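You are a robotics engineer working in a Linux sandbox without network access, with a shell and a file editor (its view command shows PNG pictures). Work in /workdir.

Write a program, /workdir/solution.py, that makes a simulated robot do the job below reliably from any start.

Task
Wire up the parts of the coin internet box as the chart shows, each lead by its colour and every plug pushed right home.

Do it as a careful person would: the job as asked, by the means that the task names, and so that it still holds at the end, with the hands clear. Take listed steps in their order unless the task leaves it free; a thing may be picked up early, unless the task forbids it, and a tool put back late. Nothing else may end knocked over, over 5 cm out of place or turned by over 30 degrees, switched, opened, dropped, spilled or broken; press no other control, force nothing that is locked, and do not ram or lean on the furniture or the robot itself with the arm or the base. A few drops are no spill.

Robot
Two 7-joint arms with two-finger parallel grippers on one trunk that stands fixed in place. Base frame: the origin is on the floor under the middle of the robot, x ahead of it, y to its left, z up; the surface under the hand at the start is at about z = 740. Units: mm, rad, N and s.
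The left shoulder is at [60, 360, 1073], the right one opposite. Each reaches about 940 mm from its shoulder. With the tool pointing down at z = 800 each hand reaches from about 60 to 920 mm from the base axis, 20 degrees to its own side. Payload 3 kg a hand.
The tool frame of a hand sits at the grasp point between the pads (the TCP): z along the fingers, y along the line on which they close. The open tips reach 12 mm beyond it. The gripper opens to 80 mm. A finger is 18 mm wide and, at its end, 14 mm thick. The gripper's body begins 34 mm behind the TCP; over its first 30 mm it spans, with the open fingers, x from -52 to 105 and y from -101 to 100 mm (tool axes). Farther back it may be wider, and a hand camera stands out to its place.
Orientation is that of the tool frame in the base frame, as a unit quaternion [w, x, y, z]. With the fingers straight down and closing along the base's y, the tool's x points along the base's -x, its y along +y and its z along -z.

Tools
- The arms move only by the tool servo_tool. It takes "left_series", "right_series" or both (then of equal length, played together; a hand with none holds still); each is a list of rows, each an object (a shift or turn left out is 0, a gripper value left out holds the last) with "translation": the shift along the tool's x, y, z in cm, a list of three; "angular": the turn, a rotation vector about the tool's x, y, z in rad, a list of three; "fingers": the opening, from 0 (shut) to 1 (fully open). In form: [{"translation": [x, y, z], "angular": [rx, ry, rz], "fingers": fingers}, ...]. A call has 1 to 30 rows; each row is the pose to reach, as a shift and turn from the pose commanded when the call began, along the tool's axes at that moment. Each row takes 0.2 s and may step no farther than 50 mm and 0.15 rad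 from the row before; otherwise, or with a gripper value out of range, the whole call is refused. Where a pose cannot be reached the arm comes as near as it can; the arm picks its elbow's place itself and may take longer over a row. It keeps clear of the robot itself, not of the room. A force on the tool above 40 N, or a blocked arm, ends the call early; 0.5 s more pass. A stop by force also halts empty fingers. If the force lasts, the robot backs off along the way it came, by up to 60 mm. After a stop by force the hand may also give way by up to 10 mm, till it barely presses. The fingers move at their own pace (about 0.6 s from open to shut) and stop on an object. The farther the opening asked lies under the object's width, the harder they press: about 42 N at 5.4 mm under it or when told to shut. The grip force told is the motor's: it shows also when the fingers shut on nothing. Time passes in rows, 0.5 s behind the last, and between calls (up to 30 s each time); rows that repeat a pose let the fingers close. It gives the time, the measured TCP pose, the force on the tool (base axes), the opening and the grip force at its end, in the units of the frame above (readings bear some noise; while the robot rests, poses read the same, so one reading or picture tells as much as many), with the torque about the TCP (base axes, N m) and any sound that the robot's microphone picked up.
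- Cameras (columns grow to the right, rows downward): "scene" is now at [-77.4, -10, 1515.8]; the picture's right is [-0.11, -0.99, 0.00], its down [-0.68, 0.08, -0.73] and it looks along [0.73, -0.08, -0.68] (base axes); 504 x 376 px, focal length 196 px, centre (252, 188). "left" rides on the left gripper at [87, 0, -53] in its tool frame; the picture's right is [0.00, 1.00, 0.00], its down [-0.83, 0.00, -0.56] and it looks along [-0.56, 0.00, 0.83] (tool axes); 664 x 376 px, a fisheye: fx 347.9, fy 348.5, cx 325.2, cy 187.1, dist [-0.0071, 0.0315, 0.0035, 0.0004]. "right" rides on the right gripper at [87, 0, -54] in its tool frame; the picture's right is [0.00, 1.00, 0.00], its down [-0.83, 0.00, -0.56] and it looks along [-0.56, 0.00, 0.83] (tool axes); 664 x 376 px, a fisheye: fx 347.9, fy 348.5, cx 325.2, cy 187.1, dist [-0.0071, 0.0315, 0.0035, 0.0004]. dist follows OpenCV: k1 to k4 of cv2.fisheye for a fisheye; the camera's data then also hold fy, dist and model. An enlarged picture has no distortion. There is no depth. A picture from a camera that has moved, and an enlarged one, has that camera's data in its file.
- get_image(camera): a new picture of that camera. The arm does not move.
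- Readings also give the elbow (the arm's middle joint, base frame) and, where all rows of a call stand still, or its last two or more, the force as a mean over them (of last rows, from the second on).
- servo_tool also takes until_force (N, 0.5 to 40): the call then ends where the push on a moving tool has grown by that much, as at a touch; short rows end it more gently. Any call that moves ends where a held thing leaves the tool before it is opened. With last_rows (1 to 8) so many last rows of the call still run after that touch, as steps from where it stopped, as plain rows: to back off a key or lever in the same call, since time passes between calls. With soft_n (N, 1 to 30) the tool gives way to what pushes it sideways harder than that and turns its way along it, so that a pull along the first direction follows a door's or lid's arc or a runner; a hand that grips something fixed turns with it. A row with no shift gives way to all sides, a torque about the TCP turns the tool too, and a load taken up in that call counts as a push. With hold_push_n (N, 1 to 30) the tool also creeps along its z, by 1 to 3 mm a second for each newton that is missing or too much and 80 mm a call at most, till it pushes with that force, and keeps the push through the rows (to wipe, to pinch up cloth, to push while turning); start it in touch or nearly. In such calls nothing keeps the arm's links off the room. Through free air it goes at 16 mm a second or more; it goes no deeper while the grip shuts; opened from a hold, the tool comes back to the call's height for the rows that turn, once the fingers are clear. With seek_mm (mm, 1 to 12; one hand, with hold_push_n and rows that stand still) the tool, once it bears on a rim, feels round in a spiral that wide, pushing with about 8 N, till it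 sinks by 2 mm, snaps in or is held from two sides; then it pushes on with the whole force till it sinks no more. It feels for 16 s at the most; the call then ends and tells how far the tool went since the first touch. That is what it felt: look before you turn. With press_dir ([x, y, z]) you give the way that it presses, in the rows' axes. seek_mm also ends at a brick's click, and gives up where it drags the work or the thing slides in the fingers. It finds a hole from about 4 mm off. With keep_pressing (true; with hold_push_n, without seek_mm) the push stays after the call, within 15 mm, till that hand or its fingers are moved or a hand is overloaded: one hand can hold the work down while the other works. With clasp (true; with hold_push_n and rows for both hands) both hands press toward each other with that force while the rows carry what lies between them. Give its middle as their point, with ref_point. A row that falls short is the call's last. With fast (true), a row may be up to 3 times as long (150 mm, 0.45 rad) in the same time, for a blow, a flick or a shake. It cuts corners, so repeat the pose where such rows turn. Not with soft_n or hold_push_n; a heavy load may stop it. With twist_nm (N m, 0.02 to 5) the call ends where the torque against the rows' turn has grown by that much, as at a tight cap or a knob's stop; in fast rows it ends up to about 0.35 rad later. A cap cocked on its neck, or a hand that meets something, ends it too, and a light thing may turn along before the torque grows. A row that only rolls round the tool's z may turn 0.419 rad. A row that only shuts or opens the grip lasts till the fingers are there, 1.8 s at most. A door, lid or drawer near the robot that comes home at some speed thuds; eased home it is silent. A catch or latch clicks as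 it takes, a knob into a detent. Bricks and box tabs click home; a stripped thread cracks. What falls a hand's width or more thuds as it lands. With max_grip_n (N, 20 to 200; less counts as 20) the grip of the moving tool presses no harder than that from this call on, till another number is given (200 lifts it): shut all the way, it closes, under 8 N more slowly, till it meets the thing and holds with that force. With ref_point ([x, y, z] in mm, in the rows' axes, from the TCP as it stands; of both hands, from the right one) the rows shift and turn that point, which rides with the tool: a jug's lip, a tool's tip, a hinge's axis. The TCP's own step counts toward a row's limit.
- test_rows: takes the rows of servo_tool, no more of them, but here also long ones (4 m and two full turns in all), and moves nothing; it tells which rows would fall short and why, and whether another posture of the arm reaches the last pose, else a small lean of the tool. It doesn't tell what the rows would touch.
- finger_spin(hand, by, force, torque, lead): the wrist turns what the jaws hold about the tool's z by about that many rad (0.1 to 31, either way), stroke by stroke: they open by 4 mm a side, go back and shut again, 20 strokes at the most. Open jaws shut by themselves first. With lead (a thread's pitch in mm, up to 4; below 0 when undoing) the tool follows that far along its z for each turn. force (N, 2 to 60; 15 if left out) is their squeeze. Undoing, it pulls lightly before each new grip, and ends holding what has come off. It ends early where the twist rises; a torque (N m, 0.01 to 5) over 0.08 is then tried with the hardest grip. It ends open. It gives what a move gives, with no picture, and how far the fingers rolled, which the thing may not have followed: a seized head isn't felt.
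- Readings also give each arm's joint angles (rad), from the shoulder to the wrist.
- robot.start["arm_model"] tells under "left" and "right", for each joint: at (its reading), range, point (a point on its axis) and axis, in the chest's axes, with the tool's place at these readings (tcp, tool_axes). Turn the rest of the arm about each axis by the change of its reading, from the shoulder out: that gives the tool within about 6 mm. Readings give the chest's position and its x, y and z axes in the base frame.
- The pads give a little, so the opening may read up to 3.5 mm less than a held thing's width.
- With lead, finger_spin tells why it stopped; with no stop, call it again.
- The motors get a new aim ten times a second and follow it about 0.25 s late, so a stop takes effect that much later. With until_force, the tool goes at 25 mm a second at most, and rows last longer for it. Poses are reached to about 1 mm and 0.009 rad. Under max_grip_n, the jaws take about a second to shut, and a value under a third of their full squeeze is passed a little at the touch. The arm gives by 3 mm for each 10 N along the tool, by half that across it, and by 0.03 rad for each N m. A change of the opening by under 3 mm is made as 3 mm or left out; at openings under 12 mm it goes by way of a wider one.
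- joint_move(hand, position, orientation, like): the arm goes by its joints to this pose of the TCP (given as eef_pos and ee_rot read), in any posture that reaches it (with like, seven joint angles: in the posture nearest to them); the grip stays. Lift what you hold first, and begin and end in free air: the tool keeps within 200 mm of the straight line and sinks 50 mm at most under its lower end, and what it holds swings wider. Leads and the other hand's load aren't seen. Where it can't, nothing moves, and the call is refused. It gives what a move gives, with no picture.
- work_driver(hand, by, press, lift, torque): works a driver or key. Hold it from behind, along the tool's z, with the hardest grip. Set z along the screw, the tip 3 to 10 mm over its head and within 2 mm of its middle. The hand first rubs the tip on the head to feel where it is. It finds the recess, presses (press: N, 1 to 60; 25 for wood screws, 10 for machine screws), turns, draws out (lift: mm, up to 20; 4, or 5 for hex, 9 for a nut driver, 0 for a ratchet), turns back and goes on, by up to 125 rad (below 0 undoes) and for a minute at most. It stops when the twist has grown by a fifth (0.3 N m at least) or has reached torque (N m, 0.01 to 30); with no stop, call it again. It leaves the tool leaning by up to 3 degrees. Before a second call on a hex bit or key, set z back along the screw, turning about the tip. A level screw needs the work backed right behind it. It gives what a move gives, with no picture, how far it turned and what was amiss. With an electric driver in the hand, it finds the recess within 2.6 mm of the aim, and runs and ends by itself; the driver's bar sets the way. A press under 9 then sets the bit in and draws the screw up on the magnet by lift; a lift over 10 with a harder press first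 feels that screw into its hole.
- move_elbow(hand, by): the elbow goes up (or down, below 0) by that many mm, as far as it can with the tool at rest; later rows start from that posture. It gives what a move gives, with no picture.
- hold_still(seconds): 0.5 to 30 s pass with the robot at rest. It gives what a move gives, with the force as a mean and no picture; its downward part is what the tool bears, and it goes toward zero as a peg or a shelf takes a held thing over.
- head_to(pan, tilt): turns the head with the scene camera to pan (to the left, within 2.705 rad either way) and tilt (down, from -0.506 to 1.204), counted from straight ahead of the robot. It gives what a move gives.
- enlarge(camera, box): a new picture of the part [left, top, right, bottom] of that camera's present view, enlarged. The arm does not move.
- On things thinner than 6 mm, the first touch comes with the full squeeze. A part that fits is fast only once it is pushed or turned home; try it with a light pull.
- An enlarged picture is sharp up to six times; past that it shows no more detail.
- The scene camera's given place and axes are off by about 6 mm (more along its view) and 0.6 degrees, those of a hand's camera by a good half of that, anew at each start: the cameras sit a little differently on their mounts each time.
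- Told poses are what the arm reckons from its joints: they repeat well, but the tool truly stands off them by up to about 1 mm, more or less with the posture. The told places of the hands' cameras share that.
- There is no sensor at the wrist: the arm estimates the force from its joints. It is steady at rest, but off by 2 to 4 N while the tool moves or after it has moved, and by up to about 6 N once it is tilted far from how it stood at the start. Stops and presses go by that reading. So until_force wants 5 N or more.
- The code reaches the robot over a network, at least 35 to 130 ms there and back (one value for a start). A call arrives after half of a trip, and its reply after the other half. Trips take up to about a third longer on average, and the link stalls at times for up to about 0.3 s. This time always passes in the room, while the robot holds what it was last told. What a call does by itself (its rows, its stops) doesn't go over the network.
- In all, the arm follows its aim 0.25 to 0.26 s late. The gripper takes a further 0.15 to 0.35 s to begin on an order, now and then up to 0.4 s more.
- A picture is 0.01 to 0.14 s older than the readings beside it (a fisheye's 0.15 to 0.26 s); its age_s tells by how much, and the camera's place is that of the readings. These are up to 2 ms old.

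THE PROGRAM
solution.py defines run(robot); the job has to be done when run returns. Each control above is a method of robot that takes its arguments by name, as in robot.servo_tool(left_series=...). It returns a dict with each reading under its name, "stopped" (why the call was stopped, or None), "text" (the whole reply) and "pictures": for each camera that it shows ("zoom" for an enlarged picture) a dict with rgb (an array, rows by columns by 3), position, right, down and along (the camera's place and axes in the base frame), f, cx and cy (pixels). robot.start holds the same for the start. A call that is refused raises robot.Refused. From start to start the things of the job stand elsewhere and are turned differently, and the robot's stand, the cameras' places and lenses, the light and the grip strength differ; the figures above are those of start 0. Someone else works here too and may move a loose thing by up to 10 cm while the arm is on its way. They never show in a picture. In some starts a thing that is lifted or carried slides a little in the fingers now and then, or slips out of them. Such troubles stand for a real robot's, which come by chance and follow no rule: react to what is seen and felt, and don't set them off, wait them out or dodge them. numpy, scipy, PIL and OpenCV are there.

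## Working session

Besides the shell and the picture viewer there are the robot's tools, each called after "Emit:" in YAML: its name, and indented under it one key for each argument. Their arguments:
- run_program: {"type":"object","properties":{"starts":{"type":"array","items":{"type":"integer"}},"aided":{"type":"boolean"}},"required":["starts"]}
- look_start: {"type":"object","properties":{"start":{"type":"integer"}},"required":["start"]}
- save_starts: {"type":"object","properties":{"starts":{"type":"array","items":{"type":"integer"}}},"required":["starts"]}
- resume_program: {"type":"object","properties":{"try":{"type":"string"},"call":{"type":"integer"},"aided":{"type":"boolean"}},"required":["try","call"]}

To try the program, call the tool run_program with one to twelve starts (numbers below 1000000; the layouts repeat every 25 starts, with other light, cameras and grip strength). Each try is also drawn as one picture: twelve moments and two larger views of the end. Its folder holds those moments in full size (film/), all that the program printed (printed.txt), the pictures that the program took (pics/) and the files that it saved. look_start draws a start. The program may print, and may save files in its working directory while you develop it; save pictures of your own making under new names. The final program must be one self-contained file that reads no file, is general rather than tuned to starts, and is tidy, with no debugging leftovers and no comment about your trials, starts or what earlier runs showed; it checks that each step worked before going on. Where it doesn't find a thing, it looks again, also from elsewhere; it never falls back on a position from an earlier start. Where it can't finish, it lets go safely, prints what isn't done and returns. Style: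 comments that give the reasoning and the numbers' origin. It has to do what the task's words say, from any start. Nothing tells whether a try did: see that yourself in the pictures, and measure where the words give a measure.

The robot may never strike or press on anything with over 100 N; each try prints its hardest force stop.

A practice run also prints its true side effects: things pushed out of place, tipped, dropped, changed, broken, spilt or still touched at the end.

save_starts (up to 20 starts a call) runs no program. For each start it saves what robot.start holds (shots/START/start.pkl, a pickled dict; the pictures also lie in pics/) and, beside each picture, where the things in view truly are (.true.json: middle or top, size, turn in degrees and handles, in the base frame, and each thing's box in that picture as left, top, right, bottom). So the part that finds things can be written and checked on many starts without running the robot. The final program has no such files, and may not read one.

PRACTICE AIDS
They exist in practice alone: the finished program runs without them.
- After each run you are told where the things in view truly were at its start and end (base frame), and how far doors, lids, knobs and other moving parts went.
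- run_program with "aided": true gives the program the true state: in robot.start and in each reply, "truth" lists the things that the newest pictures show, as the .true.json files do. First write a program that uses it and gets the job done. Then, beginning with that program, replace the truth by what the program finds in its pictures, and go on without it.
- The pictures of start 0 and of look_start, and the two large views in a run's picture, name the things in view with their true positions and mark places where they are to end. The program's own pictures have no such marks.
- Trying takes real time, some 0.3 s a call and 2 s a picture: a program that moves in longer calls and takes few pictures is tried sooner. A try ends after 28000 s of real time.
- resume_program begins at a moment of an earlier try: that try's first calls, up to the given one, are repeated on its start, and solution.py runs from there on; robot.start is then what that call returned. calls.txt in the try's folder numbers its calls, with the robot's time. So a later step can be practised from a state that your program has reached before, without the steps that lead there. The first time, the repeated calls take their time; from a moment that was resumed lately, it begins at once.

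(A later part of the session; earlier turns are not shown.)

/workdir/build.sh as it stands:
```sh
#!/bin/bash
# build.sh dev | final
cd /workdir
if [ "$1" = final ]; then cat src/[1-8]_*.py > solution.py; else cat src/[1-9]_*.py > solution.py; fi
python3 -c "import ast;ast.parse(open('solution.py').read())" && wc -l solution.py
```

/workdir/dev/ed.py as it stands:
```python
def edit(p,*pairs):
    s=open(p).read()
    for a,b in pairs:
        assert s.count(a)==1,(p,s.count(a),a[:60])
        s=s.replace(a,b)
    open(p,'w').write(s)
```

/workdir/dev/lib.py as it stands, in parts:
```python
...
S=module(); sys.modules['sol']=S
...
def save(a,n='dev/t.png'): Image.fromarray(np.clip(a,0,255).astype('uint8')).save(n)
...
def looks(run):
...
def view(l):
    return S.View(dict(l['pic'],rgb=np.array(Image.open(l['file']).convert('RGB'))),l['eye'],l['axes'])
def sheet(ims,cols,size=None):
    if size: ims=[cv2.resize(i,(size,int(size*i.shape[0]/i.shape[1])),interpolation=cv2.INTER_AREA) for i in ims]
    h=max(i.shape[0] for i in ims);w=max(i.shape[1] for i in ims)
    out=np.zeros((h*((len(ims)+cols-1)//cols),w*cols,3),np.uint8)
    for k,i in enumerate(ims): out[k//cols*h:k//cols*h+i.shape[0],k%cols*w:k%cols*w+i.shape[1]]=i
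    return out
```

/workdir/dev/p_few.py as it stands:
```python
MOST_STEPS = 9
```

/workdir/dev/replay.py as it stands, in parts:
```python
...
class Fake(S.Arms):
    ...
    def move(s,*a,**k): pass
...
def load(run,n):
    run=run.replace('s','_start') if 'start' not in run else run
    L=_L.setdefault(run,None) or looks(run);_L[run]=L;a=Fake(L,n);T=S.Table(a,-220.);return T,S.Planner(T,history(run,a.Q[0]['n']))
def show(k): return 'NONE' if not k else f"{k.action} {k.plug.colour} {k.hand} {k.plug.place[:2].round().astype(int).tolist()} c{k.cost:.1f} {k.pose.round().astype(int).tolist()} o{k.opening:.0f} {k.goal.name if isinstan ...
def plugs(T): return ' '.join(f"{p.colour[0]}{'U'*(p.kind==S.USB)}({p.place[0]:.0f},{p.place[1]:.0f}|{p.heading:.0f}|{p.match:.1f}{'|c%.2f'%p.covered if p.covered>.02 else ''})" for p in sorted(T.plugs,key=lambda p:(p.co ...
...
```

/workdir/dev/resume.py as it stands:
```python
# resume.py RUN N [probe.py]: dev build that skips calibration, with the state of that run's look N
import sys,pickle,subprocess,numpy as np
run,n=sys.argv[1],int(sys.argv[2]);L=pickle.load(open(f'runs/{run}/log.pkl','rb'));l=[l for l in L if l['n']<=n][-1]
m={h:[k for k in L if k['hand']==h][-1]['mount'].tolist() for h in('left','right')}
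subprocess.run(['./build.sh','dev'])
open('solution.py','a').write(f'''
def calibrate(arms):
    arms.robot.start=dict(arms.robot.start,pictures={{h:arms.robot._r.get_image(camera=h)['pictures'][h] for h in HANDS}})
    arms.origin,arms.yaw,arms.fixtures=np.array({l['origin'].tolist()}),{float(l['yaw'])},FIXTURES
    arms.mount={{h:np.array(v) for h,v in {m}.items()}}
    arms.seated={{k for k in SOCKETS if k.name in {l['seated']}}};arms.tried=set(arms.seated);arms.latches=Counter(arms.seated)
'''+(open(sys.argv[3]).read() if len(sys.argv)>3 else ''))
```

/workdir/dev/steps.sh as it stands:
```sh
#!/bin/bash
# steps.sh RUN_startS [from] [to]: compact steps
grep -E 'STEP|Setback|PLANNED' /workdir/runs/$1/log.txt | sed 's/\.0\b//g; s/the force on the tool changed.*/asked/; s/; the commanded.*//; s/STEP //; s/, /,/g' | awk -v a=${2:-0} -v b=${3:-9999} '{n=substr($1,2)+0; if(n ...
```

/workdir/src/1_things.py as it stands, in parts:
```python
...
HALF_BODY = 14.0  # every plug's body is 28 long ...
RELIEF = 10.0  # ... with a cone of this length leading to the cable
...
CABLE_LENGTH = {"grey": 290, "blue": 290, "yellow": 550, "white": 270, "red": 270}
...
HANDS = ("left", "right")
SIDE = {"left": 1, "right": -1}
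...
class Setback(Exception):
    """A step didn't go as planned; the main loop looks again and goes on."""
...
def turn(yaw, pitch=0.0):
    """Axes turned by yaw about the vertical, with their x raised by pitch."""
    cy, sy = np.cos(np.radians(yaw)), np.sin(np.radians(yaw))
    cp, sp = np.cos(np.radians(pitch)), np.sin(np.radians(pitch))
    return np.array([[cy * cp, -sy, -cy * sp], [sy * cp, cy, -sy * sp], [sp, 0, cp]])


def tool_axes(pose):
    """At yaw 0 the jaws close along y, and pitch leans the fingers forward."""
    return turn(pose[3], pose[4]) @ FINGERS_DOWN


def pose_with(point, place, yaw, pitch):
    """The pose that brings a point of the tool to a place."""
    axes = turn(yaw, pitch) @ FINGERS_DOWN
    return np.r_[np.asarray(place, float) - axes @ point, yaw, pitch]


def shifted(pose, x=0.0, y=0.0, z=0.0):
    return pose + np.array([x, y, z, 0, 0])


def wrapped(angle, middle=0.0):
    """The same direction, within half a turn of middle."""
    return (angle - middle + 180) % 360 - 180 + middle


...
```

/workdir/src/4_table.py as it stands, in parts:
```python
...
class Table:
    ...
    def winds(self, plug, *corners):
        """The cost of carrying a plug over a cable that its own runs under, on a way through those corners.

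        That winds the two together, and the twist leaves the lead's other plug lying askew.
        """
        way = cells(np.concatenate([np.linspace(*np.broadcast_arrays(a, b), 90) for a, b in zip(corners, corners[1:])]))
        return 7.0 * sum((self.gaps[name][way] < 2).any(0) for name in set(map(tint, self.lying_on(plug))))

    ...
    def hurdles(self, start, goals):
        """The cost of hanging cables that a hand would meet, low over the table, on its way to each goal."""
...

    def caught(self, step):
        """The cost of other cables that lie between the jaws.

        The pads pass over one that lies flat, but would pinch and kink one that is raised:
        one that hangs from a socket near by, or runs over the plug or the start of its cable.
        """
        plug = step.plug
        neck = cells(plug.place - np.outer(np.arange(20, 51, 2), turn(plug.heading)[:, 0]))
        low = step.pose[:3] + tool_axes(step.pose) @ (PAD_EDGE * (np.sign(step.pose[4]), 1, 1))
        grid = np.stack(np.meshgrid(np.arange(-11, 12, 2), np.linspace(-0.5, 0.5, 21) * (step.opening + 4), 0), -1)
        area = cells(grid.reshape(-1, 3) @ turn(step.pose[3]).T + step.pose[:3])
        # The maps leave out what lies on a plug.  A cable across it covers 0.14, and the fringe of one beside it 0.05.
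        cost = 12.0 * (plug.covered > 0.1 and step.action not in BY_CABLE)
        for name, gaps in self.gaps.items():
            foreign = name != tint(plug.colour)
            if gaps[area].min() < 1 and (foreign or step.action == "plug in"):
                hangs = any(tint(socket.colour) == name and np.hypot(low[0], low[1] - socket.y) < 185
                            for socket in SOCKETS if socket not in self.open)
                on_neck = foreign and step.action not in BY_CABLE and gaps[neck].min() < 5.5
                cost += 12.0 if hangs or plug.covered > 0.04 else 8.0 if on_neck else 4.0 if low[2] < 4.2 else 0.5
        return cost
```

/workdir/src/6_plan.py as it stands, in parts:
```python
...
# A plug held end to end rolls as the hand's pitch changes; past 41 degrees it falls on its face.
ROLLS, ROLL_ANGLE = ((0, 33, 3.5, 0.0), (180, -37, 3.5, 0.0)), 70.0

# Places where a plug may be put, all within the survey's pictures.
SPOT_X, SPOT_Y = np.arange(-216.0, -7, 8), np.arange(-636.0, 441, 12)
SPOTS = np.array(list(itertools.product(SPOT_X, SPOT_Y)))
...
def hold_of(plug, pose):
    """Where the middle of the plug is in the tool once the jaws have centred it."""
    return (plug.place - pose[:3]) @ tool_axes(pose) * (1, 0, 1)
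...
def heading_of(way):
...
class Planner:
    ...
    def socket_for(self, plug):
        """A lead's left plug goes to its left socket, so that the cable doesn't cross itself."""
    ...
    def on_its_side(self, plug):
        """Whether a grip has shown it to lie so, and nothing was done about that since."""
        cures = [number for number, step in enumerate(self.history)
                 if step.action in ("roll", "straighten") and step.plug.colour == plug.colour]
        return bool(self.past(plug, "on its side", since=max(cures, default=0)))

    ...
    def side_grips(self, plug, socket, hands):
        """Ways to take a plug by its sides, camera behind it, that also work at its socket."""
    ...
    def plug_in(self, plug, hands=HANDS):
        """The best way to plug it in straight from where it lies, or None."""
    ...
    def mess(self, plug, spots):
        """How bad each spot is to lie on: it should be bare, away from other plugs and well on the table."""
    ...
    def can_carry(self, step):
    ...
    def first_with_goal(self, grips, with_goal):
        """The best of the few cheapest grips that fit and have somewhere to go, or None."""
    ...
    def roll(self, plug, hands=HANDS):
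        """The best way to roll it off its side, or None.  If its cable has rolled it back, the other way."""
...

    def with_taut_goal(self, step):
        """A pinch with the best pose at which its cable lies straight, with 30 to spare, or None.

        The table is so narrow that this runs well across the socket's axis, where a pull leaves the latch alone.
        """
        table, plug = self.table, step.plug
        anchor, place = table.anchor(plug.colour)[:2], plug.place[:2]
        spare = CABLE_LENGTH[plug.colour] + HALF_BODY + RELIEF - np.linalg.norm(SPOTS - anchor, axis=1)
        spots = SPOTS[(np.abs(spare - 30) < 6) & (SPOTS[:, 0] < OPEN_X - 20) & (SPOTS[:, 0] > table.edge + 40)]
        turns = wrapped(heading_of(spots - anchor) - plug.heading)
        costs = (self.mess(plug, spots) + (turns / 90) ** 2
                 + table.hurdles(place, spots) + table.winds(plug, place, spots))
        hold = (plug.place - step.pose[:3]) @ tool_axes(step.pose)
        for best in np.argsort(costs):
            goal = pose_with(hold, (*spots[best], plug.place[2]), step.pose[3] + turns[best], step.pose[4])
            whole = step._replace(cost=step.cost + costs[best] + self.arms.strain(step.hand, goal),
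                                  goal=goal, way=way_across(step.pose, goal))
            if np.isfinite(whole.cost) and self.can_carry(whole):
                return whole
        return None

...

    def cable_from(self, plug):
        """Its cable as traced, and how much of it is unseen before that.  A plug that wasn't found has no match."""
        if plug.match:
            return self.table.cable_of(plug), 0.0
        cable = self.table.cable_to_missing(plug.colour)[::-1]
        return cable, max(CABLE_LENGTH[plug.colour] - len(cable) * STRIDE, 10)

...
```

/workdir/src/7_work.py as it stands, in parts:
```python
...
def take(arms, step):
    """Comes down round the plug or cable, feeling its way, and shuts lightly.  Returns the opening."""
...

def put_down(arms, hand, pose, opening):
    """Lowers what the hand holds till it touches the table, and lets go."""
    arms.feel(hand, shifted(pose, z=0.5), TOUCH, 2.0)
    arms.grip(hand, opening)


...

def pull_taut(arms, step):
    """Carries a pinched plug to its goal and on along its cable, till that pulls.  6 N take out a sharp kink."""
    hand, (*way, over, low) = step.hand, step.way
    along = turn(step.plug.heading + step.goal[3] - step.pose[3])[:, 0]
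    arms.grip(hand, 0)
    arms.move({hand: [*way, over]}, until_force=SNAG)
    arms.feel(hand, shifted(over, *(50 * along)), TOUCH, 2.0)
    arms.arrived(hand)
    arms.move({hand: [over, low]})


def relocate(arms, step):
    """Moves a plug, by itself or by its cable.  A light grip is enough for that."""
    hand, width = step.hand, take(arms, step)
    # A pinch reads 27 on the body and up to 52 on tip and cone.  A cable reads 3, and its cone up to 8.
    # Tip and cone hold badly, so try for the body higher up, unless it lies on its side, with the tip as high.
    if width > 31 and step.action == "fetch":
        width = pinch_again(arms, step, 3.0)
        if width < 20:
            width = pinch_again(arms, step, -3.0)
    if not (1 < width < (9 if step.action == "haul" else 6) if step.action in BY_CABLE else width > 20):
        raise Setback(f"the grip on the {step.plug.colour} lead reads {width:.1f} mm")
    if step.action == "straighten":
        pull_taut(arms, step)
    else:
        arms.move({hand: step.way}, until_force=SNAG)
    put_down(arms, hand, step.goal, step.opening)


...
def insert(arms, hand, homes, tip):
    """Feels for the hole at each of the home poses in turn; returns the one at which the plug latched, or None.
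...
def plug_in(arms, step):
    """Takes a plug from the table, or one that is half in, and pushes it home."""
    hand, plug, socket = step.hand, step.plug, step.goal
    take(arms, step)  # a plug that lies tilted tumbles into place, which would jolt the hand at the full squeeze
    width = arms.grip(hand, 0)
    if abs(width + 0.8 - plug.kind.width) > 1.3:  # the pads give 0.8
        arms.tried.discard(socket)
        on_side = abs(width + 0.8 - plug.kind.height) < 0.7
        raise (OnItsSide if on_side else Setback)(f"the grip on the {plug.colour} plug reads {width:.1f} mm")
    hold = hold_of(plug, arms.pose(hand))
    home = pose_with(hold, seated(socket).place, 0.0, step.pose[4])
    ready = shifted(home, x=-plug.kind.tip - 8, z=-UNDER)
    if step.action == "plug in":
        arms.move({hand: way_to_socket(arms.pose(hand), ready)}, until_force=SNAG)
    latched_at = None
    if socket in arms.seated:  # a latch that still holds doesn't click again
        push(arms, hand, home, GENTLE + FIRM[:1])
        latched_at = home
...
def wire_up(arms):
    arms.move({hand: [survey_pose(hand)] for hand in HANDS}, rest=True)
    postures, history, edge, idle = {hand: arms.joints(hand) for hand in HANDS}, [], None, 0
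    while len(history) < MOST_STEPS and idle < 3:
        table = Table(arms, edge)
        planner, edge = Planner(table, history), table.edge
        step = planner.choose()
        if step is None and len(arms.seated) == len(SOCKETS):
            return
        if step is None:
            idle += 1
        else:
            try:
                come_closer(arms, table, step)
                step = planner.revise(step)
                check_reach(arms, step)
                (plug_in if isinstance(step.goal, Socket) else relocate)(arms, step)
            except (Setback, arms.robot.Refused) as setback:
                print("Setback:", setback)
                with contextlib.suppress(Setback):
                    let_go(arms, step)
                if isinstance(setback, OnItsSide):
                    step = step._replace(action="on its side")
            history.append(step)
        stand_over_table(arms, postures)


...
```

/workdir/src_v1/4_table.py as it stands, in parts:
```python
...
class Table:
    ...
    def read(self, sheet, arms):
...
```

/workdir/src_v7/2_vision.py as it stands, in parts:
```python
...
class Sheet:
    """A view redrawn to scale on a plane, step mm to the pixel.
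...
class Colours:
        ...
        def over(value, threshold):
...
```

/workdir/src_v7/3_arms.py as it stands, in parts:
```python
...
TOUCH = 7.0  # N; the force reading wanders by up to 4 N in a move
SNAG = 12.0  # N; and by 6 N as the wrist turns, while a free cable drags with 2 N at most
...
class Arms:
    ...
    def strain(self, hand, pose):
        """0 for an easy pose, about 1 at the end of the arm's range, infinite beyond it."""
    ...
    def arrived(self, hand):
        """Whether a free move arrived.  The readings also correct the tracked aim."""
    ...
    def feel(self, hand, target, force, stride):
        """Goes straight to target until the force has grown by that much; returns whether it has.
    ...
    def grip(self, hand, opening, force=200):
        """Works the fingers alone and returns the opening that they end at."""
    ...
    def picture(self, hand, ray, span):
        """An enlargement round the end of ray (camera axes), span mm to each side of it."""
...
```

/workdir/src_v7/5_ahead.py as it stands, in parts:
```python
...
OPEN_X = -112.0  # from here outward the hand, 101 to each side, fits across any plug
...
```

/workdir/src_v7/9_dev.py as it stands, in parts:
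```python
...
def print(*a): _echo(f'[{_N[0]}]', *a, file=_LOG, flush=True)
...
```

```bash
cd /workdir; sed -n '/^\[3[4-9]\]/,$p' runs/032_start237/log.txt | cut -c1-160; python3 - <<'E'
import sys;sys.path.insert(0,'dev')
from lib import *
L=looks('032_start237');ims=[]
for l in L:
    if l['span']==100: ims.append(cv2.resize(view(l).picture['rgb'],(375,375)))
    if l['span']==75:
        sh=S.Sheet(view(l),l['target'],(0,-1,0),(-1,0,0),(150,150),0.4);ims.append(cv2.resize(np.clip(sh.rgb*120/np.median(sh.rgb[...,0]),0,255).astype('uint8'),(375,375)))
save(sheet(ims[1:],5,None))
E
```

```text
[34]    . servo l 1 {'max_grip_n': 200} [-158.9, 434.1, 17.7] F [1.4, 2.5, -3.1] o 12.1   t 1116.9 J [0.8, 0.8, 1.4]
[34] WIDTH 12.1
[35]    . servo l 17 {'until_force': 12.0} [-128.5, 406.0, 154.2] F [1.7, 1.9, 2.2] o 12.1   t 1127.2 J [1.5, 1.2, 0.8]
[36]    . servo l 30 {'until_force': 7} [-140.4, 436.3, 154.1] F [0.9, -2.2, 1.3] o 12.1  row 21 (left hand): F asked t 1131.9 J [1.4, 1.3, 0.8]
[36] taut 255.1391777050322 258.6528705738525
[38]    . servo l 9  [-139.2, 434.3, 58.3] F [1.4, 1.1, -1.8] o 12.1   t 1134.5 J [0.9, 0.9, 1.4]
[39]    . servo l 19 {'until_force': 7.0} [-139.3, 432.4, 21.5] F [1.2, 1.2, -1.8] o 12.1   t 1139.7 J [1.0, 0.9, 1.4]
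[40]    . servo l 1 {'max_grip_n': 200} [-139.3, 432.5, 21.5] F [1.4, 1.0, -1.9] o 47.1   t 1141.0 J [1.0, 0.9, 1.4]
[41]    . servo l 4 {'until_force': 12.0} [-149.4, 433.2, 80.0] F [0.1, 1.0, -2.7] o 47.1   t 1144.0 J [0.9, 0.9, 1.4]
[42]    . servo l 4 {'until_force': 12.0} [-158.8, 432.6, 215.8] F [1.5, 0.7, -2.0] o 80.0   t 1150.2 J [0.7, 1.1, 1.4]
[43]    . servo ll 18  [-126.5, 173.7, 399.9] F [1.5, -0.5, 0.6] o 80.0   t 1154.4 J [0.6, 2.0, 0.2]
[47] TABLE b(-126,446|174|1.1)  | b180:1.0 g78:0.0 y-26:-1.0 w-78:0.0 w-182:-0.19999999999999996 r-238:0.0 r-355:-0.19999999999999996 y-415:-1.0
[48]    . servo r 3  [-229.6, -364.9, 399.8] F [0.0, -0.5, 0.7] o 80.0   t 1157.8 J [0.1, 1.7, -0.3]
[49]    . servo l 11  [-91.8, 445.3, 232.9] F [0.7, 1.1, 0.4] o 80.0   t 1160.6 J [0.6, 1.4, -0.4]
[50] STEP plug in blue left [-126.0, 444.0] 164 pose [-122.0, 444.0, 19.0, -184.0, 25.0] o 37 c 1.5 TIMER ANT
[51]    . servo l 27  [-157.1, 444.1, 215.1] F [1.6, 1.6, 0.2] o 37.5   t 1167.0 J [0.2, 1.4, -3.4]
[52]    . servo l 6  [-122.5, 443.7, 34.8] F [-1.2, 1.0, -0.2] o 37.5   t 1168.9 J [0.3, 1.2, -3.4]
[53]    . servo l 8 {'until_force': 7.0} [-123.1, 444.3, 19.8] F [1.6, -0.1, 0.5] o 37.5   t 1171.1 J [0.3, 1.2, -3.4]
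[54]    . servo l 1 {'max_grip_n': 20} [-122.7, 443.9, 20.0] F [1.0, -0.6, -0.5] o 14.6   t 1173.1 J [0.3, 1.2, -3.4]
[55]    . servo l 1 {'max_grip_n': 200} [-122.7, 443.9, 20.0] F [1.0, -0.5, -0.5] o 14.3   t 1174.6 J [0.3, 1.2, -3.4]
[55] WIDTH 14.3
[56]    . servo l 1 {'max_grip_n': 200} [-122.7, 443.9, 20.1] F [0.9, -0.4, -0.5] o 30.4   t 1176.2 J [0.3, 1.2, -3.4]
[56] Not plugged in: TIMER ANT
[56] real 233
```

View /workdir/dev/t.png

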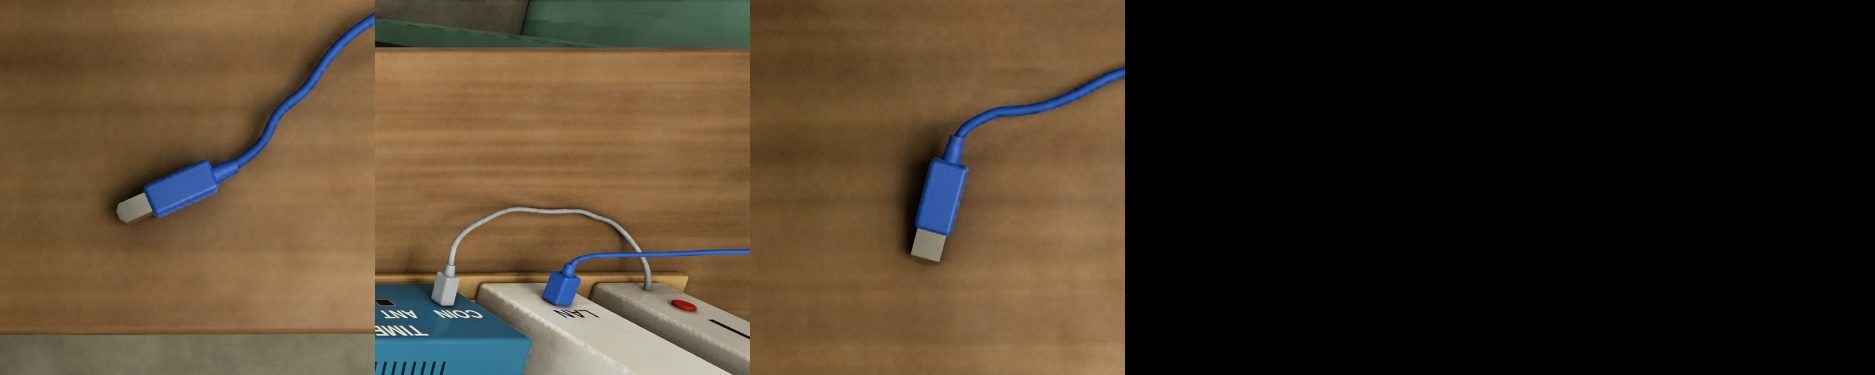

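```bash
cd /workdir; for r in 019_start174 023_start249; do bash dev/steps.sh $r | grep -B2 -A4 "reads 12" | cut -c1-110; echo; done; sed -n 40,112p src/1_things.py
```

```text
[180] plug in white right [-106,18] 68 pose [-107,14,17,68,25] o 28 c 0 TIMER 5V
[207] plug in blue left [-138,285] 82 pose [-139,276,18,70,31] o 37 c 1.1 ANTENNA LAN
[213] Setback: the grip on the blue plug reads 12.2 mm
[224] fetch grey left [-40,63] -96 pose [-41,63,23,-6,25] o 64 c -0.5 [-120,72,23,22,25]
[242] plug in grey left [-116,72] -111 pose [-115,75,17,-99,25] o 26 c 1.1 TIMER COIN
[269] plug in blue left [-140,-45] -82 pose [-141,-41,17,-82,25] o 31 c 0 TIMER ANT
[275] Setback: the grip on the blue plug reads 12.2 mm
[286] roll blue left [-139,-45] -82 pose [-141,-46,25,8,33] o 64 c 1.5 [-137,-6,19,22,-37]
[304] plug in blue left [-120,314] 69 pose [-124,305,18,69,31] o 31 c 0.7 ANTENNA LAN
[329] plug in blue left [-137,-64] -71 pose [-139,-60,17,-71,25] o 31 c 0 TIMER ANT
[355] plug in yellow right [-192,88] 92 pose [-191,84,17,92,25] o 31 c 0 TIMER NET

[185] plug in white right [-107,17] 68 pose [-108,13,17,68,25] o 20 c 0.6 TIMER 5V
[213] plug in blue left [-134,288] 84 pose [-136,279,18,72,31] o 37 c 1.1 ANTENNA LAN
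[219] Setback: the grip on the blue plug reads 12 mm
[230] fetch grey left [-41,63] -95 pose [-41,63,23,-5,25] o 64 c -0.3 [-120,96,23,22,25]
[248] plug in grey left [-120,92] -104 pose [-119,96,19,-104,25] o 28 c 1.4 TIMER COIN
[275] plug in blue left [-140,-45] -85 pose [-141,-41,17,-85,25] o 31 c 0 TIMER ANT
[281] Setback: the grip on the blue plug reads 12.2 mm
[292] roll blue left [-140,-45] -85 pose [-142,-45,25,5,33] o 64 c 1.5 [-137,-6,19,22,-37]
[313] plug in blue left [-119,307] 69 pose [-123,298,18,69,31] o 31 c 0.7 ANTENNA LAN
[338] plug in blue left [-142,-68] -77 pose [-142,-64,17,-77,25] o 31 c 0 TIMER ANT
[364] plug in yellow right [-191,89] 92 pose [-191,85,17,92,25] o 31 c 0 TIMER NET

BARREL = Kind(12, 12, 10, 5.5, 5.5, (6.7,))
PIN = Kind(12, 12, 14, 3.0, 3.0, (4.7,))
HALF_BODY = 14.0  # every plug's body is 28 long ...
RELIEF = 10.0  # ... with a cone of this length leading to the cable
CABLE = 4.0  # the cables' diameter

# The chart: which colour goes to which socket.  Each lead's sockets are listed
# from left to right.  The grey lead's other end is fixed in the coin slot.
Socket = namedtuple("Socket", "name colour kind y")
SOCKETS = (
    Socket("ANTENNA LAN", "blue", RJ45, 180),
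    Socket("TIMER COIN", "grey", PIN, 78),
    Socket("TIMER ANT", "blue", RJ45, 26),
    Socket("TIMER NET", "yellow", RJ45, -26),
    Socket("TIMER 5V", "white", BARREL, -78),
    Socket("POWER UNIT 5V", "white", USB, -182),
    Socket("POWER UNIT 12V", "red", BARREL, -238),
    Socket("MODEM 12V", "red", BARREL, -355),
    Socket("MODEM LAN", "yellow", RJ45, -415),
)
SOCKET_Z = 43.0
HOME_X = -HALF_BODY - 0.3  # middle of a plug's body that sits flush with the face
CABLE_LENGTH = {"grey": 290, "blue": 290, "yellow": 550, "white": 270, "red": 270}
LOOP_DEPTH = {"grey": 80, "blue": 142, "yellow": 195, "white": 145, "red": 140}  # with both ends in
GREY_OUTLET = np.array([0.0, 285.0, 24.0])

TIMER_WIDTH = 220.0
BOARD_X, BOARD_Z = -6.0, 9.0  # the front edge and the top of the board
# Fixed obstacles as (low corner, high corner).
FIXTURES = (
    ((-900, -1500, -100), (900, 1500, 0)),  # table
    ((BOARD_X, -490, 0), (200, 350, BOARD_Z)),  # board
    ((-9, 252, 0), (200, 318, 132)),  # coin slot, with room for its button
    ((0, 142, 0), (200, 218, 168)),  # antenna
    ((0, -111, 0), (200, 111, 92)),  # timer
    ((0, -275, 0), (200, -145, 92)),  # power unit
    ((0, -461, 0), (200, -309, 92)),  # modem
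    ((170, -900, 0), (900, 900, 400)),  # the chart, somewhere behind
)

# ----------------------------------------------------------------- the hands
# In tool axes.  Figures from the task, and from pictures of the other hand.

HANDS = ("left", "right")
SIDE = {"left": 1, "right": -1}
SHOULDER = np.array([60.0, 360.0, 1073.0])  # the left one, in the base frame
FULL_OPENING = 80.0
FINGERS_DOWN = np.diag([-1.0, 1.0, -1.0])
CAMERA_PLACE = np.array([87.0, 0.0, -53.5])
CAMERA_AXES = np.array([[0, 1, 0], [-0.8267, 0, -0.5627], [-0.5627, 0, 0.8267]])
# The corner at the tip of an open finger where white backing meets black pad.
FINGER_MARK = np.array([9.1, 49.2, 9.9])
PAD_EDGE = np.array([9.0, 0.0, 12.0])  # the pads' lowest edge when the hand leans


class Setback(Exception):
    """A step didn't go as planned; the main loop looks again and goes on."""


class OnItsSide(Setback):
    """A flat plug measures as thin as if it lay on its side."""


# ------------------------------------------------------------------ geometry


def turn(yaw, pitch=0.0):
    """Axes turned by yaw about the vertical, with their x raised by pitch."""
    cy, sy = np.cos(np.radians(yaw)), np.sin(np.radians(yaw))
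    cp, sp = np.cos(np.radians(pitch)), np.sin(np.radians(pitch))
    return np.array([[cy * cp, -sy, -cy * sp], [sy * cp, cy, -sy * sp], [sp, 0, cp]])
```

```bash
cd /workdir; python3 - <<'E'
import sys;sys.path.insert(0,'dev')
from ed import edit
s=open('src/6_plan.py').read()
a=s.index("    def with_taut_goal");b=s.index("    def cable_from")
new='''    def with_bend_goal(self, step):
        """A side grip with the best way to bend the cable at the plug, and the pose to put it down at, or None.

        The cable has to be drawn out straight.  The table is so narrow that
        this runs well across the other end's axis, and leaves its latch alone.
        """
        table, plug, pose = self.table, step.plug, step.pose
        anchor, place, length = table.anchor(plug.colour), plug.place[:2], CABLE_LENGTH[plug.colour]
        spare = length + HALF_BODY + RELIEF - np.linalg.norm(SPOTS - anchor[:2], axis=1)
        spots = SPOTS[(np.abs(spare - 40) < 6) & (SPOTS[:, 0] < OPEN_X - 20) & (SPOTS[:, 0] > table.edge + 60)]
        pulls = heading_of(spots - anchor[:2])
        costs = (self.mess(plug, spots) + (wrapped(pulls - plug.heading) / 90) ** 2
                 + table.hurdles(place, spots) + table.winds(plug, place, spots))
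        hold = hold_of(plug, pose)
        neck = hold - (HALF_BODY + RELIEF) * turn(pose[3])[:, 0] @ tool_axes(pose)
        slack = np.sqrt(length ** 2 - (BEND_HEIGHT - anchor[2]) ** 2) - 35
        for best in np.argsort(costs):
            yaw = SIDE[step.hand] * min(SIDE[step.hand] * pulls[best], 108)  # the wrist turns little farther that way
            top = np.r_[anchor[:2] + slack * turn(pulls[best])[:2, 0], BEND_HEIGHT]
            goal = pose_with(hold, (*spots[best], plug.place[2]), yaw, pose[4])
            way = [shifted(pose, x=-3, z=12), shifted(pose, x=-12, z=45), pose_with(neck, top, yaw, pose[4]),
                   pose_with(neck, top, yaw, BEND_PITCH), shifted(goal, z=45), shifted(goal, z=9)]
            cost = step.cost + costs[best] + sum(self.arms.strain(step.hand, at) for at in (way[-3], goal))
            whole = step._replace(cost=cost, goal=goal, way=way)
            if np.isfinite(cost) and self.can_carry(whole):
                return whole
        return None

    def bend(self, plug, hands=HANDS):
        """The best way to bend it nose down on its cable, or None."""
        grips = (step._replace(action="bend") for step in self.side_grips(plug, self.socket_for(plug), hands))
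        return self.first_with_goal(grips, self.with_bend_goal)

    def lay_flat(self, plug):
        """The best cure for a plug on its side, or None.

        A loose lead simply rolls over.  With its other end in, the cable would spring back.  But it keeps
        a sharp bend, and a bend can't stand upright on the table: it topples, and rolls the plug with it.
        """
        return (self.table.anchor(plug.colour) is not None and self.bend(plug)) or self.roll(plug)

'''
open('src/6_plan.py','w').write(s[:a]+new+s[b:])
edit('src/6_plan.py',('''ROLLS, ROLL_ANGLE = ((0, 33, 3.5, 0.0), (180, -37, 3.5, 0.0)), 70.0
''','''ROLLS, ROLL_ANGLE = ((0, 33, 3.5, 0.0), (180, -37, 3.5, 0.0)), 70.0
# Held by its sides at this height and pitch, a plug stands square to its taut cable, which keeps 65 degrees of that.
BEND_HEIGHT, BEND_PITCH = 170.0, -45.0
'''),('step.action in ("roll", "straighten")','step.action in ("roll", "bend")'))
edit('src/4_table.py',('''if gaps[area].min() < 1 and (foreign or step.action == "plug in"):''','''if gaps[area].min() < 1 and (foreign or step.action in ("plug in", "bend")):'''))
s=open('src/7_work.py').read()
a=s.index("def pull_taut");b=s.index("def relocate")
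s=s[:a]+'''def bend(arms, step):
    """Lifts a plug that lies on its side, turns it nose down and draws its cable taut, which bends that at the plug."""
    hand, (*way, bent, over, low) = step.hand, step.way
    take(arms, step)
    width = arms.grip(hand, 0)
    if not reads_as(width, step.plug.kind.height, 0.7):
        raise Setback(f"the {step.plug.colour} plug is no longer on its side")
    arms.move({hand: [*way, bent]}, until_force=SNAG)
    arms.feel(hand, shifted(bent, *(60 * turn(bent[3])[:, 0])), TOUCH, 2.0)
    arms.arrived(hand)
    arms.move({hand: [bent, over, low]})
    put_down(arms, hand, step.goal, step.opening + 10)  # with room to topple


'''+s[b:]
open('src/7_work.py','w').write(s)
edit('src/7_work.py',('''    if step.action == "straighten":
        pull_taut(arms, step)
    else:
        arms.move({hand: step.way}, until_force=SNAG)
''','''    arms.move({hand: step.way}, until_force=SNAG)
'''),('''def put_down(''','''def reads_as(opening, width, tolerance):
    """Whether the jaws, at their full squeeze, hold a thing that wide.  The pads give 0.8."""
    return abs(opening + 0.8 - width) < tolerance


def put_down('''),('''    if abs(width + 0.8 - plug.kind.width) > 1.3:  # the pads give 0.8
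        arms.tried.discard(socket)
        on_side = abs(width + 0.8 - plug.kind.height) < 0.7
        raise (OnItsSide if on_side else Setback)(f"the grip on the {plug.colour} plug reads {width:.1f} mm")
''','''    if not reads_as(width, plug.kind.width, 1.3):
        arms.tried.discard(socket)
        on_side = reads_as(width, plug.kind.height, 0.7)
        raise (OnItsSide if on_side else Setback)(f"the grip on the {plug.colour} plug reads {width:.1f} mm")
'''),('''                (plug_in if isinstance(step.goal, Socket) else relocate)(arms, step)
''','''                {"plug in": plug_in, "press": plug_in, "bend": bend}.get(step.action, relocate)(arms, step)
'''))
E
grep -n "straighten\|pull_taut" src/*.py; awk 'length>120{print FILENAME": "FNR}' src/[1-8]*.py; ./build.sh dev; cat dev/replay.py | head -30
```

```text
src/1_things.py:8:  - straighten: pull the kinks out of a cable that keeps its plug on its side,
2069 solution.py
from lib import *
class Fake(S.Arms):
    def __init__(s,L,n):
        Q=[l for l in L if l['span']==185 and l['n']<=n];k=max(i for i,l in enumerate(Q) if l['eye'][2]>430);s.Q=Q[k-3:]
        l=s.Q[0];s.origin,s.yaw,s.fixtures=l['origin'],l['yaw'],S.FIXTURES
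        s.seated={k for k in S.SOCKETS if k.name in l['seated']};s.tried=set(s.seated);s.latches=S.Counter({k:1 for k in s.seated});s.k=0;s.near=[l for l in L if l['span']==75 and l['n']>s.Q[-1]['n']][:1]
    def move(s,*a,**k): pass
    def look(s,hand,target,span):
        if span==75: return view(s.near[0])
        l=s.Q[s.k%len(s.Q)];s.k+=1;return view(l)
def history(run,n):
    H=[]
    for t in open(f'runs/{run}/log.txt'):
        m=re.match(r'\[(\d+)\] (?:STEP|PLANNED) (plug in|\w+) (\w+) (\w+) (\[.*?\]) (\S+) pose (\[.*?\]) o (\d+)',t)
        if m and int(m[1])<n: H.append(S.Step(0,m[2],S.Plug(m[3],None,[*eval(m[5]),6],float(m[6])),m[4],np.array(eval(m[7])),float(m[8]),None))
    return H
_L={}
def load(run,n):
    run=run.replace('s','_start') if 'start' not in run else run
    L=_L.setdefault(run,None) or looks(run);_L[run]=L;a=Fake(L,n);T=S.Table(a,-220.);return T,S.Planner(T,history(run,a.Q[0]['n']))
def show(k): return 'NONE' if not k else f"{k.action} {k.plug.colour} {k.hand} {k.plug.place[:2].round().astype(int).tolist()} c{k.cost:.1f} {k.pose.round().astype(int).tolist()} o{k.opening:.0f} {k.goal.name if isinstance(k.goal,S.Socket) else k.goal.round().astype(int).tolist()}"
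def plugs(T): return ' '.join(f"{p.colour[0]}{'U'*(p.kind==S.USB)}({p.place[0]:.0f},{p.place[1]:.0f}|{p.heading:.0f}|{p.match:.1f}{'|c%.2f'%p.covered if p.covered>.02 else ''})" for p in sorted(T.plugs,key=lambda p:(p.colour,p.place[1])))
if __name__=='__main__':
    for a in sys.argv[1:]:
        if a=='-v': continue
        r,n=a.split(':');T,P=load(r,int(n));t0=time.time();st=P.choose()
        print(a,show(st),f'{time.time()-t0:.0f}s out {float(P.outlook.after()):.1f}')
        if '-v' in sys.argv:
            print('   ',plugs(T))
            for p in T.plugs:
```

```bash
cd /workdir; python3 - <<'E'
import sys;sys.path.insert(0,'dev')
from ed import edit
edit('src/6_plan.py',('''        costs = (self.mess(plug, spots) + (wrapped(pulls - plug.heading) / 90) ** 2
''','''        yaws = SIDE[step.hand] * np.minimum(SIDE[step.hand] * pulls, 108)  # the wrist turns little farther that way
        costs = (self.mess(plug, spots) + ((yaws - pose[3]) / 90) ** 2
'''),('''            yaw = SIDE[step.hand] * min(SIDE[step.hand] * pulls[best], 108)  # the wrist turns little farther that way
            top = np.r_[anchor[:2] + slack * turn(pulls[best])[:2, 0], BEND_HEIGHT]
''','''            yaw, top = yaws[best], np.r_[anchor[:2] + slack * turn(pulls[best])[:2, 0], BEND_HEIGHT]
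'''))
edit('src/1_things.py',("  - straighten: pull the kinks out of a cable that keeps its plug on its side,","  - bend: the same for a plug whose other end is in, by bending its cable,"))
E
sed -n 1,38p src/1_things.py; ./build.sh dev; for r in 018_start146 017_start122 016_start117 016_start108; do echo $r; bash dev/steps.sh $r | grep -m1 -B6 -A1 -E "reads 1(2|1\.5)" | cut -c1-100; done; cat > dev/t_bend.py <<'E'
from replay import *
import glob,random
random.seed(1);runs=sorted(glob.glob('runs/023_start*'))
for r in runs:
    r=r[5:];ns=[int(m) for m in re.findall(r'\[(\d+)\] TABLE',open(f'runs/{r}/log.txt').read())]
    for n in random.sample(ns,2):
        T,P=load(r,n)
        for p in T.plugs:
            if p.kind in(S.RJ45,S.USB) and T.anchor(p.colour) is not None and P.plug_in(p):
                t0=time.time();print(r[-3:],n,p.colour,round(T.anchor(p.colour)[1]),show(P.bend(p)),f'{time.time()-t0:.0f}s')
E
python3 dev/t_bend.py
```

```text
"""Wires up the coin internet box as its chart shows.

The hands first calibrate their cameras and measure where the board stands.
Then one loop runs until every plug is home: look the table over, pick the
easiest next step, do it, and check it.  A step is one of
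  - fetch: carry a plug that lies too near the boxes, or in the way, into the open,
  - roll: turn a flat plug that lies on its side back onto its face,
  - bend: the same for a plug whose other end is in, by bending its cable,
  - tug: draw a plug that can't be gripped into the open by its cable,
  - haul: lift a plug that hangs over the table's edge back by its cable,
  - plug in: grip a plug by its sides, line it up by sight and push it home,
  - press: push home a plug that has come loose in its socket.
Nothing is carried over from step to step but which sockets are filled, so a
lead that is moved or dropped is simply found again by the next look.

Lengths are in mm and angles in degrees.  Places are in the board's frame: the
origin lies on the table under the middle of the timer's face, x points into
the boxes, y to the left and z up.  A hand's pose is [x, y, z, yaw, pitch].
"""
import contextlib
import functools
import itertools
from collections import Counter, namedtuple

import cv2
import numpy as np
from scipy.optimize import least_squares
from scipy.spatial.transform import Rotation

# ---------------------------------------------------------------- the things
# Sizes of the kit are measured from pictures with calibrated hand cameras.

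TABLE_Z = 740.0  # the task's figure; the sockets' measured height refines it

# width and height of the body; length, width and height of the metal tip;
# outer size of the socket's hole (one figure: round)
Kind = namedtuple("Kind", "width height tip tip_width tip_height hole")
RJ45 = Kind(15, 13, 13, 11.7, 8.0, (12.9, 9.2))
2069 solution.py
018_start146
[387] plug in blue left [-191,64] -139 pose [-188,67,17,-139,25] o 31 c 0 TIMER ANT
[392] Setback: the grip on the blue plug reads 18 mm
[403] plug in blue right [-192,64] -138 pose [-189,66,17,222,25] o 31 c 2.1 TIMER ANT
[404] Setback: the blue lead is out of the right arm's reach
[412] fetch blue left [-192,64] -139 pose [-192,64,23,-49,25] o 64 c 0.3 [-160,60,23,6,25]
[430] plug in blue left [-167,45] -120 pose [-166,48,17,-108,25] o 37 c 4.5 TIMER ANT
[435] Setback: the grip on the blue plug reads 12.2 mm
[446] roll blue left [-166,43] -117 pose [-168,44,25,-27,33] o 64 c 0.7 [-153,78,19,22,-37]
017_start122
[297] fetch blue left [-156,38] -71 pose [-160,36,24,26,33] o 64 c 2.7 [-132,35,24,29,33]
[303] Setback: stopped in row 2 (left hand): the held thing left the tool
[313] plug in yellow right [-164,93] 87 pose [-164,86,20,87,28] o 31 c 1.8 TIMER NET
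[348] tug blue left [-63,-37] -119 pose [-79,48,13,-34,0] o 24 c -11.6 [-192,228,16,-58,0]
[366] tug blue left [-203,164] 0 pose [-184,173,13,26,0] o 24 c 0.8 [-104,180,16,5,0]
[384] plug in blue left [-124,150] -103 pose [-123,154,17,-103,25] o 31 c 0 TIMER ANT
[389] Setback: the grip on the blue plug reads 12.4 mm
[400] roll blue left [-123,148] -101 pose [-125,149,25,-11,33] o 64 c 0.7 [-145,54,19,22,-37]
016_start117
[162] plug in blue left [-172,274] 87 pose [-173,265,18,75,31] o 37 c 1.3 ANTENNA LAN
[186] plug in blue left [-188,-51] -92 pose [-188,-47,17,-92,25] o 31 c 0 TIMER ANT
[212] plug in red right [-127,-210] 77 pose [-128,-213,19,77,25] o 28 c 2.1 POWER UNIT 12V
[235] plug in white right [-116,-390] -86 pose [-117,-386,19,-74,25] o 39 c 2.2 POWER UNIT 5V
[259] plug in white right [-126,-14] 129 pose [-123,-17,17,141,25] o 34 c 0.5 TIMER 5V
[284] plug in yellow right [-200,-388] -85 pose [-201,-384,17,-85,25] o 31 c 0 MODEM LAN
[288] Setback: the grip on the yellow plug reads 12.5 mm
[300] plug in yellow right [-200,-388] -85 pose [-200,-381,18,-85,28] o 31 c 2.3 MODEM LAN
016_start108
[346] plug in blue left [-144,-1] -92 pose [-144,3,17,-92,25] o 31 c 0 TIMER ANT
[373] plug in blue left [-146,274] 85 pose [-147,264,18,85,31] o 31 c 1 ANTENNA LAN
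[396] plug in yellow right [-187,173] 90 pose [-187,169,17,90,25] o 31 c 0 TIMER NET
[421] plug in yellow right [-184,-483] -75 pose [-186,-479,17,-75,25] o 31 c 0 MODEM LAN
[446] fetch white right [-115,-313] -83 pose [-118,-313,24,21,33] o 64 c 3.7 [-154,-214,24,36,33]
[466] plug in white right [-175,-247] -88 pose [-175,-243,19,-88,25] o 33 c 1.8 POWER UNIT 5V
[470] Setback: the grip on the white plug reads 11.5 mm
[482] plug in white right [-174,-250] -88 pose [-174,-246,19,-88,25] o 33 c 3.8 POWER UNIT 5V
226 235 blue 180 bend blue left [-194, -22] c2.5 [-195, -12, 18, -88, 31] o31 [-148, -63, 18, -114, 31] 0s
229 194 yellow -415 bend yellow right [-191, 84] c0.0 [-191, 81, 17, 87, 25] o31 [-135, 104, 17, 101, 25] 0s
230 333 yellow -415 NONE 0s
230 333 blue 180 bend blue left [-137, -53] c7.0 [-135, -44, 18, -96, 31] o37 [-141, 423, 18, 108, 31] 0s
234 343 white -78 bend white right [-138, -250] c4.8 [-140, -247, 19, -57, 25] o33 [-142, 152, 19, 114, 25] 0s
236 431 yellow -26 bend yellow right [-159, -550] c0.0 [-159, -546, 17, -98, 25] o31 [-135, -548, 17, -101, 25] 0s
236 431 white -78 bend white right [-160, -308] c9.2 [-160, -304, 19, -85, 25] o39 [-150, 140, 19, 117, 25] 0s
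236 261 yellow -26 bend yellow right [-159, -550] c0.0 [-159, -546, 17, -98, 25] o31 [-135, -548, 17, -101, 25] 0s
236 261 white -78 bend white right [-155, -308] c31.9 [-156, -304, 19, -78, 25] o39 [-150, 140, 19, 117, 25] 0s
237 306 yellow -415 bend yellow right [-196, 83] c0.7 [-197, 79, 17, 78, 25] o31 [-135, 104, 17, 101, 25] 0s
237 306 blue 180 NONE 0s
237 159 yellow -415 bend yellow right [-194, 90] c0.9 [-194, 86, 17, 87, 25] o31 [-151, 104, 17, 102, 25] 0s
241 522 white -78 bend white right [-133, -206] c14.7 [-135, -203, 19, -61, 25] o33 [-150, 140, 19, 117, 25] 0s
241 272 yellow -415 NONE 0s
242 307 yellow -26 bend yellow right [-52, -560] c0.1 [-53, -556, 17, -80, 25] o31 [-135, -548, 17, -101, 25] 0s
246 350 yellow -26 bend yellow right [-131, -448] c0.2 [-133, -445, 17, -61, 25] o31 [-135, -548, 17, -101, 25] 0s
246 115 blue 180 NONE 0s
248 271 yellow -26 bend yellow right [-118, -549] c0.0 [-118, -545, 17, -90, 25] o31 [-135, -548, 17, -101, 25] 0s
248 289 yellow -26 bend yellow right [-118, -548] c0.0 [-118, -544, 17, -90, 25] o31 [-135, -548, 17, -101, 25] 0s
249 182 yellow -415 NONE 0s
```

```bash
cd /workdir; python3 - <<'E'
import sys;sys.path.insert(0,'dev')
from ed import edit
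edit('src/6_plan.py',('''        costs = (self.mess(plug, spots) + ((yaws - pose[3]) / 90) ** 2
                 + table.hurdles(place, spots) + table.winds(plug, place, spots))
        hold = hold_of(plug, pose)
''','''        costs = (self.mess(plug, spots) + ((yaws - pose[3]) / 90) ** 2
                 + table.hurdles(place, spots) + table.winds(plug, place, spots))
        costs[np.abs(yaws - pose[3]) > 135] = np.inf  # that would be the long way round, which loops the cable
        hold = hold_of(plug, pose)
'''))
E
./build.sh dev; cat > dev/t_bend2.py <<'E'
from replay import *
for r,n,c in (('023s237',306,'blue'),('023s246',115,'blue'),('023s230',333,'yellow'),('023s230',333,'blue'),('023s241',272,'yellow'),('023s249',182,'yellow'),('023s234',343,'white')):
    T,P=load(r,n);p=[p for p in T.plugs if p.colour==c][0];print(r,n,plugs(T),T.anchor(c)[1]);print('  ',show(P.plug_in(p)));print('  ',show(P.bend(p)))
E
python3 dev/t_bend2.py
```

```text
2070 solution.py
023s237 306 b(-189,-45|-180|1.0) w(-159,31|79|0.9) y(-196,83|78|1.1) 180.0
   plug in blue right [-189, -45] c6.3 [-182, -45, 18, 180, 28] o31 TIMER ANT
   NONE
023s246 115 b(-156,-51|-87|1.1) g(-145,44|-86|0.9|c0.02) r(-36,-489|-88|1.0) r(-50,-178|93|1.0) wU(-160,-459|-76|1.0) w(-117,-161|69|1.0) y(-194,-407|-93|1.1) y(-161,184|86|1.2) 180.0
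   plug in blue left [-156, -51] c8.5 [-155, -47, 17, -99, 25] o37 TIMER ANT
   NONE
023s230 333 b(-137,-53|-108|1.1) g(-179,80|-110|0.9|c0.04) w(-120,-82|93|1.0) y(-171,58|76|1.0) -415.0
   plug in yellow right [-171, 58] c1.3 [-173, 49, 18, 88, 31] o37 TIMER NET
   NONE
023s230 333 b(-137,-53|-108|1.1) g(-179,80|-110|0.9|c0.04) w(-120,-82|93|1.0) y(-171,58|76|1.0) 180.0
   plug in blue left [-137, -53] c1.1 [-135, -44, 18, -96, 31] o37 TIMER ANT
   NONE
023s241 272 r(-110,-126|89|0.9|c0.03) wU(-136,-164|-150|0.9|c0.11) w(-162,10|164|0.6) y(-184,96|112|1.0) -415.0
   plug in yellow right [-184, 96] c0.0 [-182, 93, 17, 112, 25] o31 TIMER NET
   NONE
023s249 182 b(-140,-44|-86|1.1|c0.04) b(-135,289|84|1.0|c0.03) g(-42,64|-94|0.9) w(-108,18|68|0.9) y(-192,88|92|1.1) -415.0
   plug in yellow right [-192, 88] c0.0 [-192, 85, 17, 92, 25] o31 TIMER NET
   NONE
023s234 343 r(-160,-320|-79|1.0) wU(-138,-250|-57|1.1) -78.0
   plug in white right [-138, -250] c1.2 [-140, -247, 19, -57, 25] o33 POWER UNIT 5V
   bend white right [-138, -250] c6.3 [-142, -245, 20, -57, 28] o33 [-150, -293, 20, -108, 28]
```

```bash
cd /workdir; echo "MOST_STEPS = 7" > dev/p_few.py; python3 dev/resume.py 023_start237 460 dev/p_few.py
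```

```text
2070 solution.py
```

Emit:
resume_program:
  try: "023_start237"
  call: 460

```text
start 237: the program ran to its end; ended at 1308 s after 145 calls; force stops 0; side effects: none; picture: runs/033_start237/film.png
truly, at the start (base frame, mm): blue lead middle [663.0, 41.0, 743.0]; blue plug middle [660.0, 208.0, 746.0], turned 1.0 degrees; blue plug middle [666.0, -126.0, 746.0], turned -179.0 degrees; yellow lead middle [605.0, -188.0, 742.0]; yellow plug middle [595.0, 109.0, 746.0], turned 2.0 degrees; yellow plug middle [615.0, -485.0, 746.0], turned -178.0 degrees; white lead middle [700.0, -263.0, 743.0]; white plug middle [699.0, -107.0, 746.0], turned 0.0 degrees; white plug middle [702.0, -418.0, 746.0], turned -180.0 degrees; red lead middle [677.0, -386.0, 743.0]; red plug middle [688.0, -231.0, 746.0], turned -5.0 degrees; red plug middle [666.0, -541.0, 746.0], turned 175.0 degrees; grey lead middle [740.0, 120.0, 746.0]; grey plug middle [739.0, -41.0, 746.0], turned -176.0 degrees
truly, at the end (base frame, mm): blue lead middle [699.0, -5.0, 764.0]; blue plug middle [777.0, 115.0, 783.0], turned -91.0 degrees; blue plug middle [664.0, -79.0, 747.0], turned 178.0 degrees; yellow lead middle [658.0, -292.0, 756.0]; yellow plug middle [777.0, -91.0, 783.0], turned -90.0 degrees; yellow plug middle [777.0, -480.0, 783.0], turned -91.0 degrees; white lead middle [693.0, -198.0, 769.0]; white plug middle [776.0, -143.0, 783.0], turned -90.0 degrees; white plug middle [775.0, -247.0, 783.0], turned -90.0 degrees; red lead middle [694.0, -368.0, 771.0]; red plug middle [776.0, -303.0, 783.0], turned -90.0 degrees; red plug middle [776.0, -420.0, 783.0], turned -90.0 degrees; grey lead middle [733.0, 125.0, 756.0]; grey plug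 middle [778.0, 13.0, 783.0], turned -90.0 degrees
```

```bash
cd /workdir; bash dev/steps.sh 033_start237 | cut -c1-130; tail -3 runs/033_start237/log.txt | cut -c1-150; python3 dev/resume.py 023_start237 366 dev/p_few.py
```

```text
[8] plug in blue right [-152,-10] 63 pose [-154,-13,19,63,25] o 31 c 1.5 TIMER ANT
[14] Setback: the grip on the blue plug reads 12.1 mm
[25] roll blue right [-149,-8] 57 pose [-146,-10,25,-40,-37] o 64 c 0.8 [-140,22,20,-40,33]
[43] fetch blue left [-130,-15] 63 pose [-130,-15,23,-27,25] o 64 c -2.6 [-128,12,23,-27,25]
[65] fetch blue left [-97,-21] 91 pose [-102,-21,24,-6,35] o 64 c -16 [-125,14,24,-29,35]
[86] fetch blue right [-118,-14] 82 pose [-119,-14,23,-8,25] o 64 c -2.9 [-120,12,23,-22,25]
[107] fetch blue left [-120,-18] 85 pose [-120,-17,23,-5,25] o 64 c -1.2 [-120,12,23,-22,25]
[129] fetch blue right [-121,-17] 84 pose [-122,-17,23,-6,25] o 64 c 2.9 [-120,12,23,-22,25]
[143]    . servo ll 13  [-126.2, 173.9, 399.7] F [-0.2, 1.6, 0.8] o 80.0   t 1308.3 J [0.2, 1.9, 0.3]
[143] Not plugged in: TIMER ANT
[143] real 430
2070 solution.py
```

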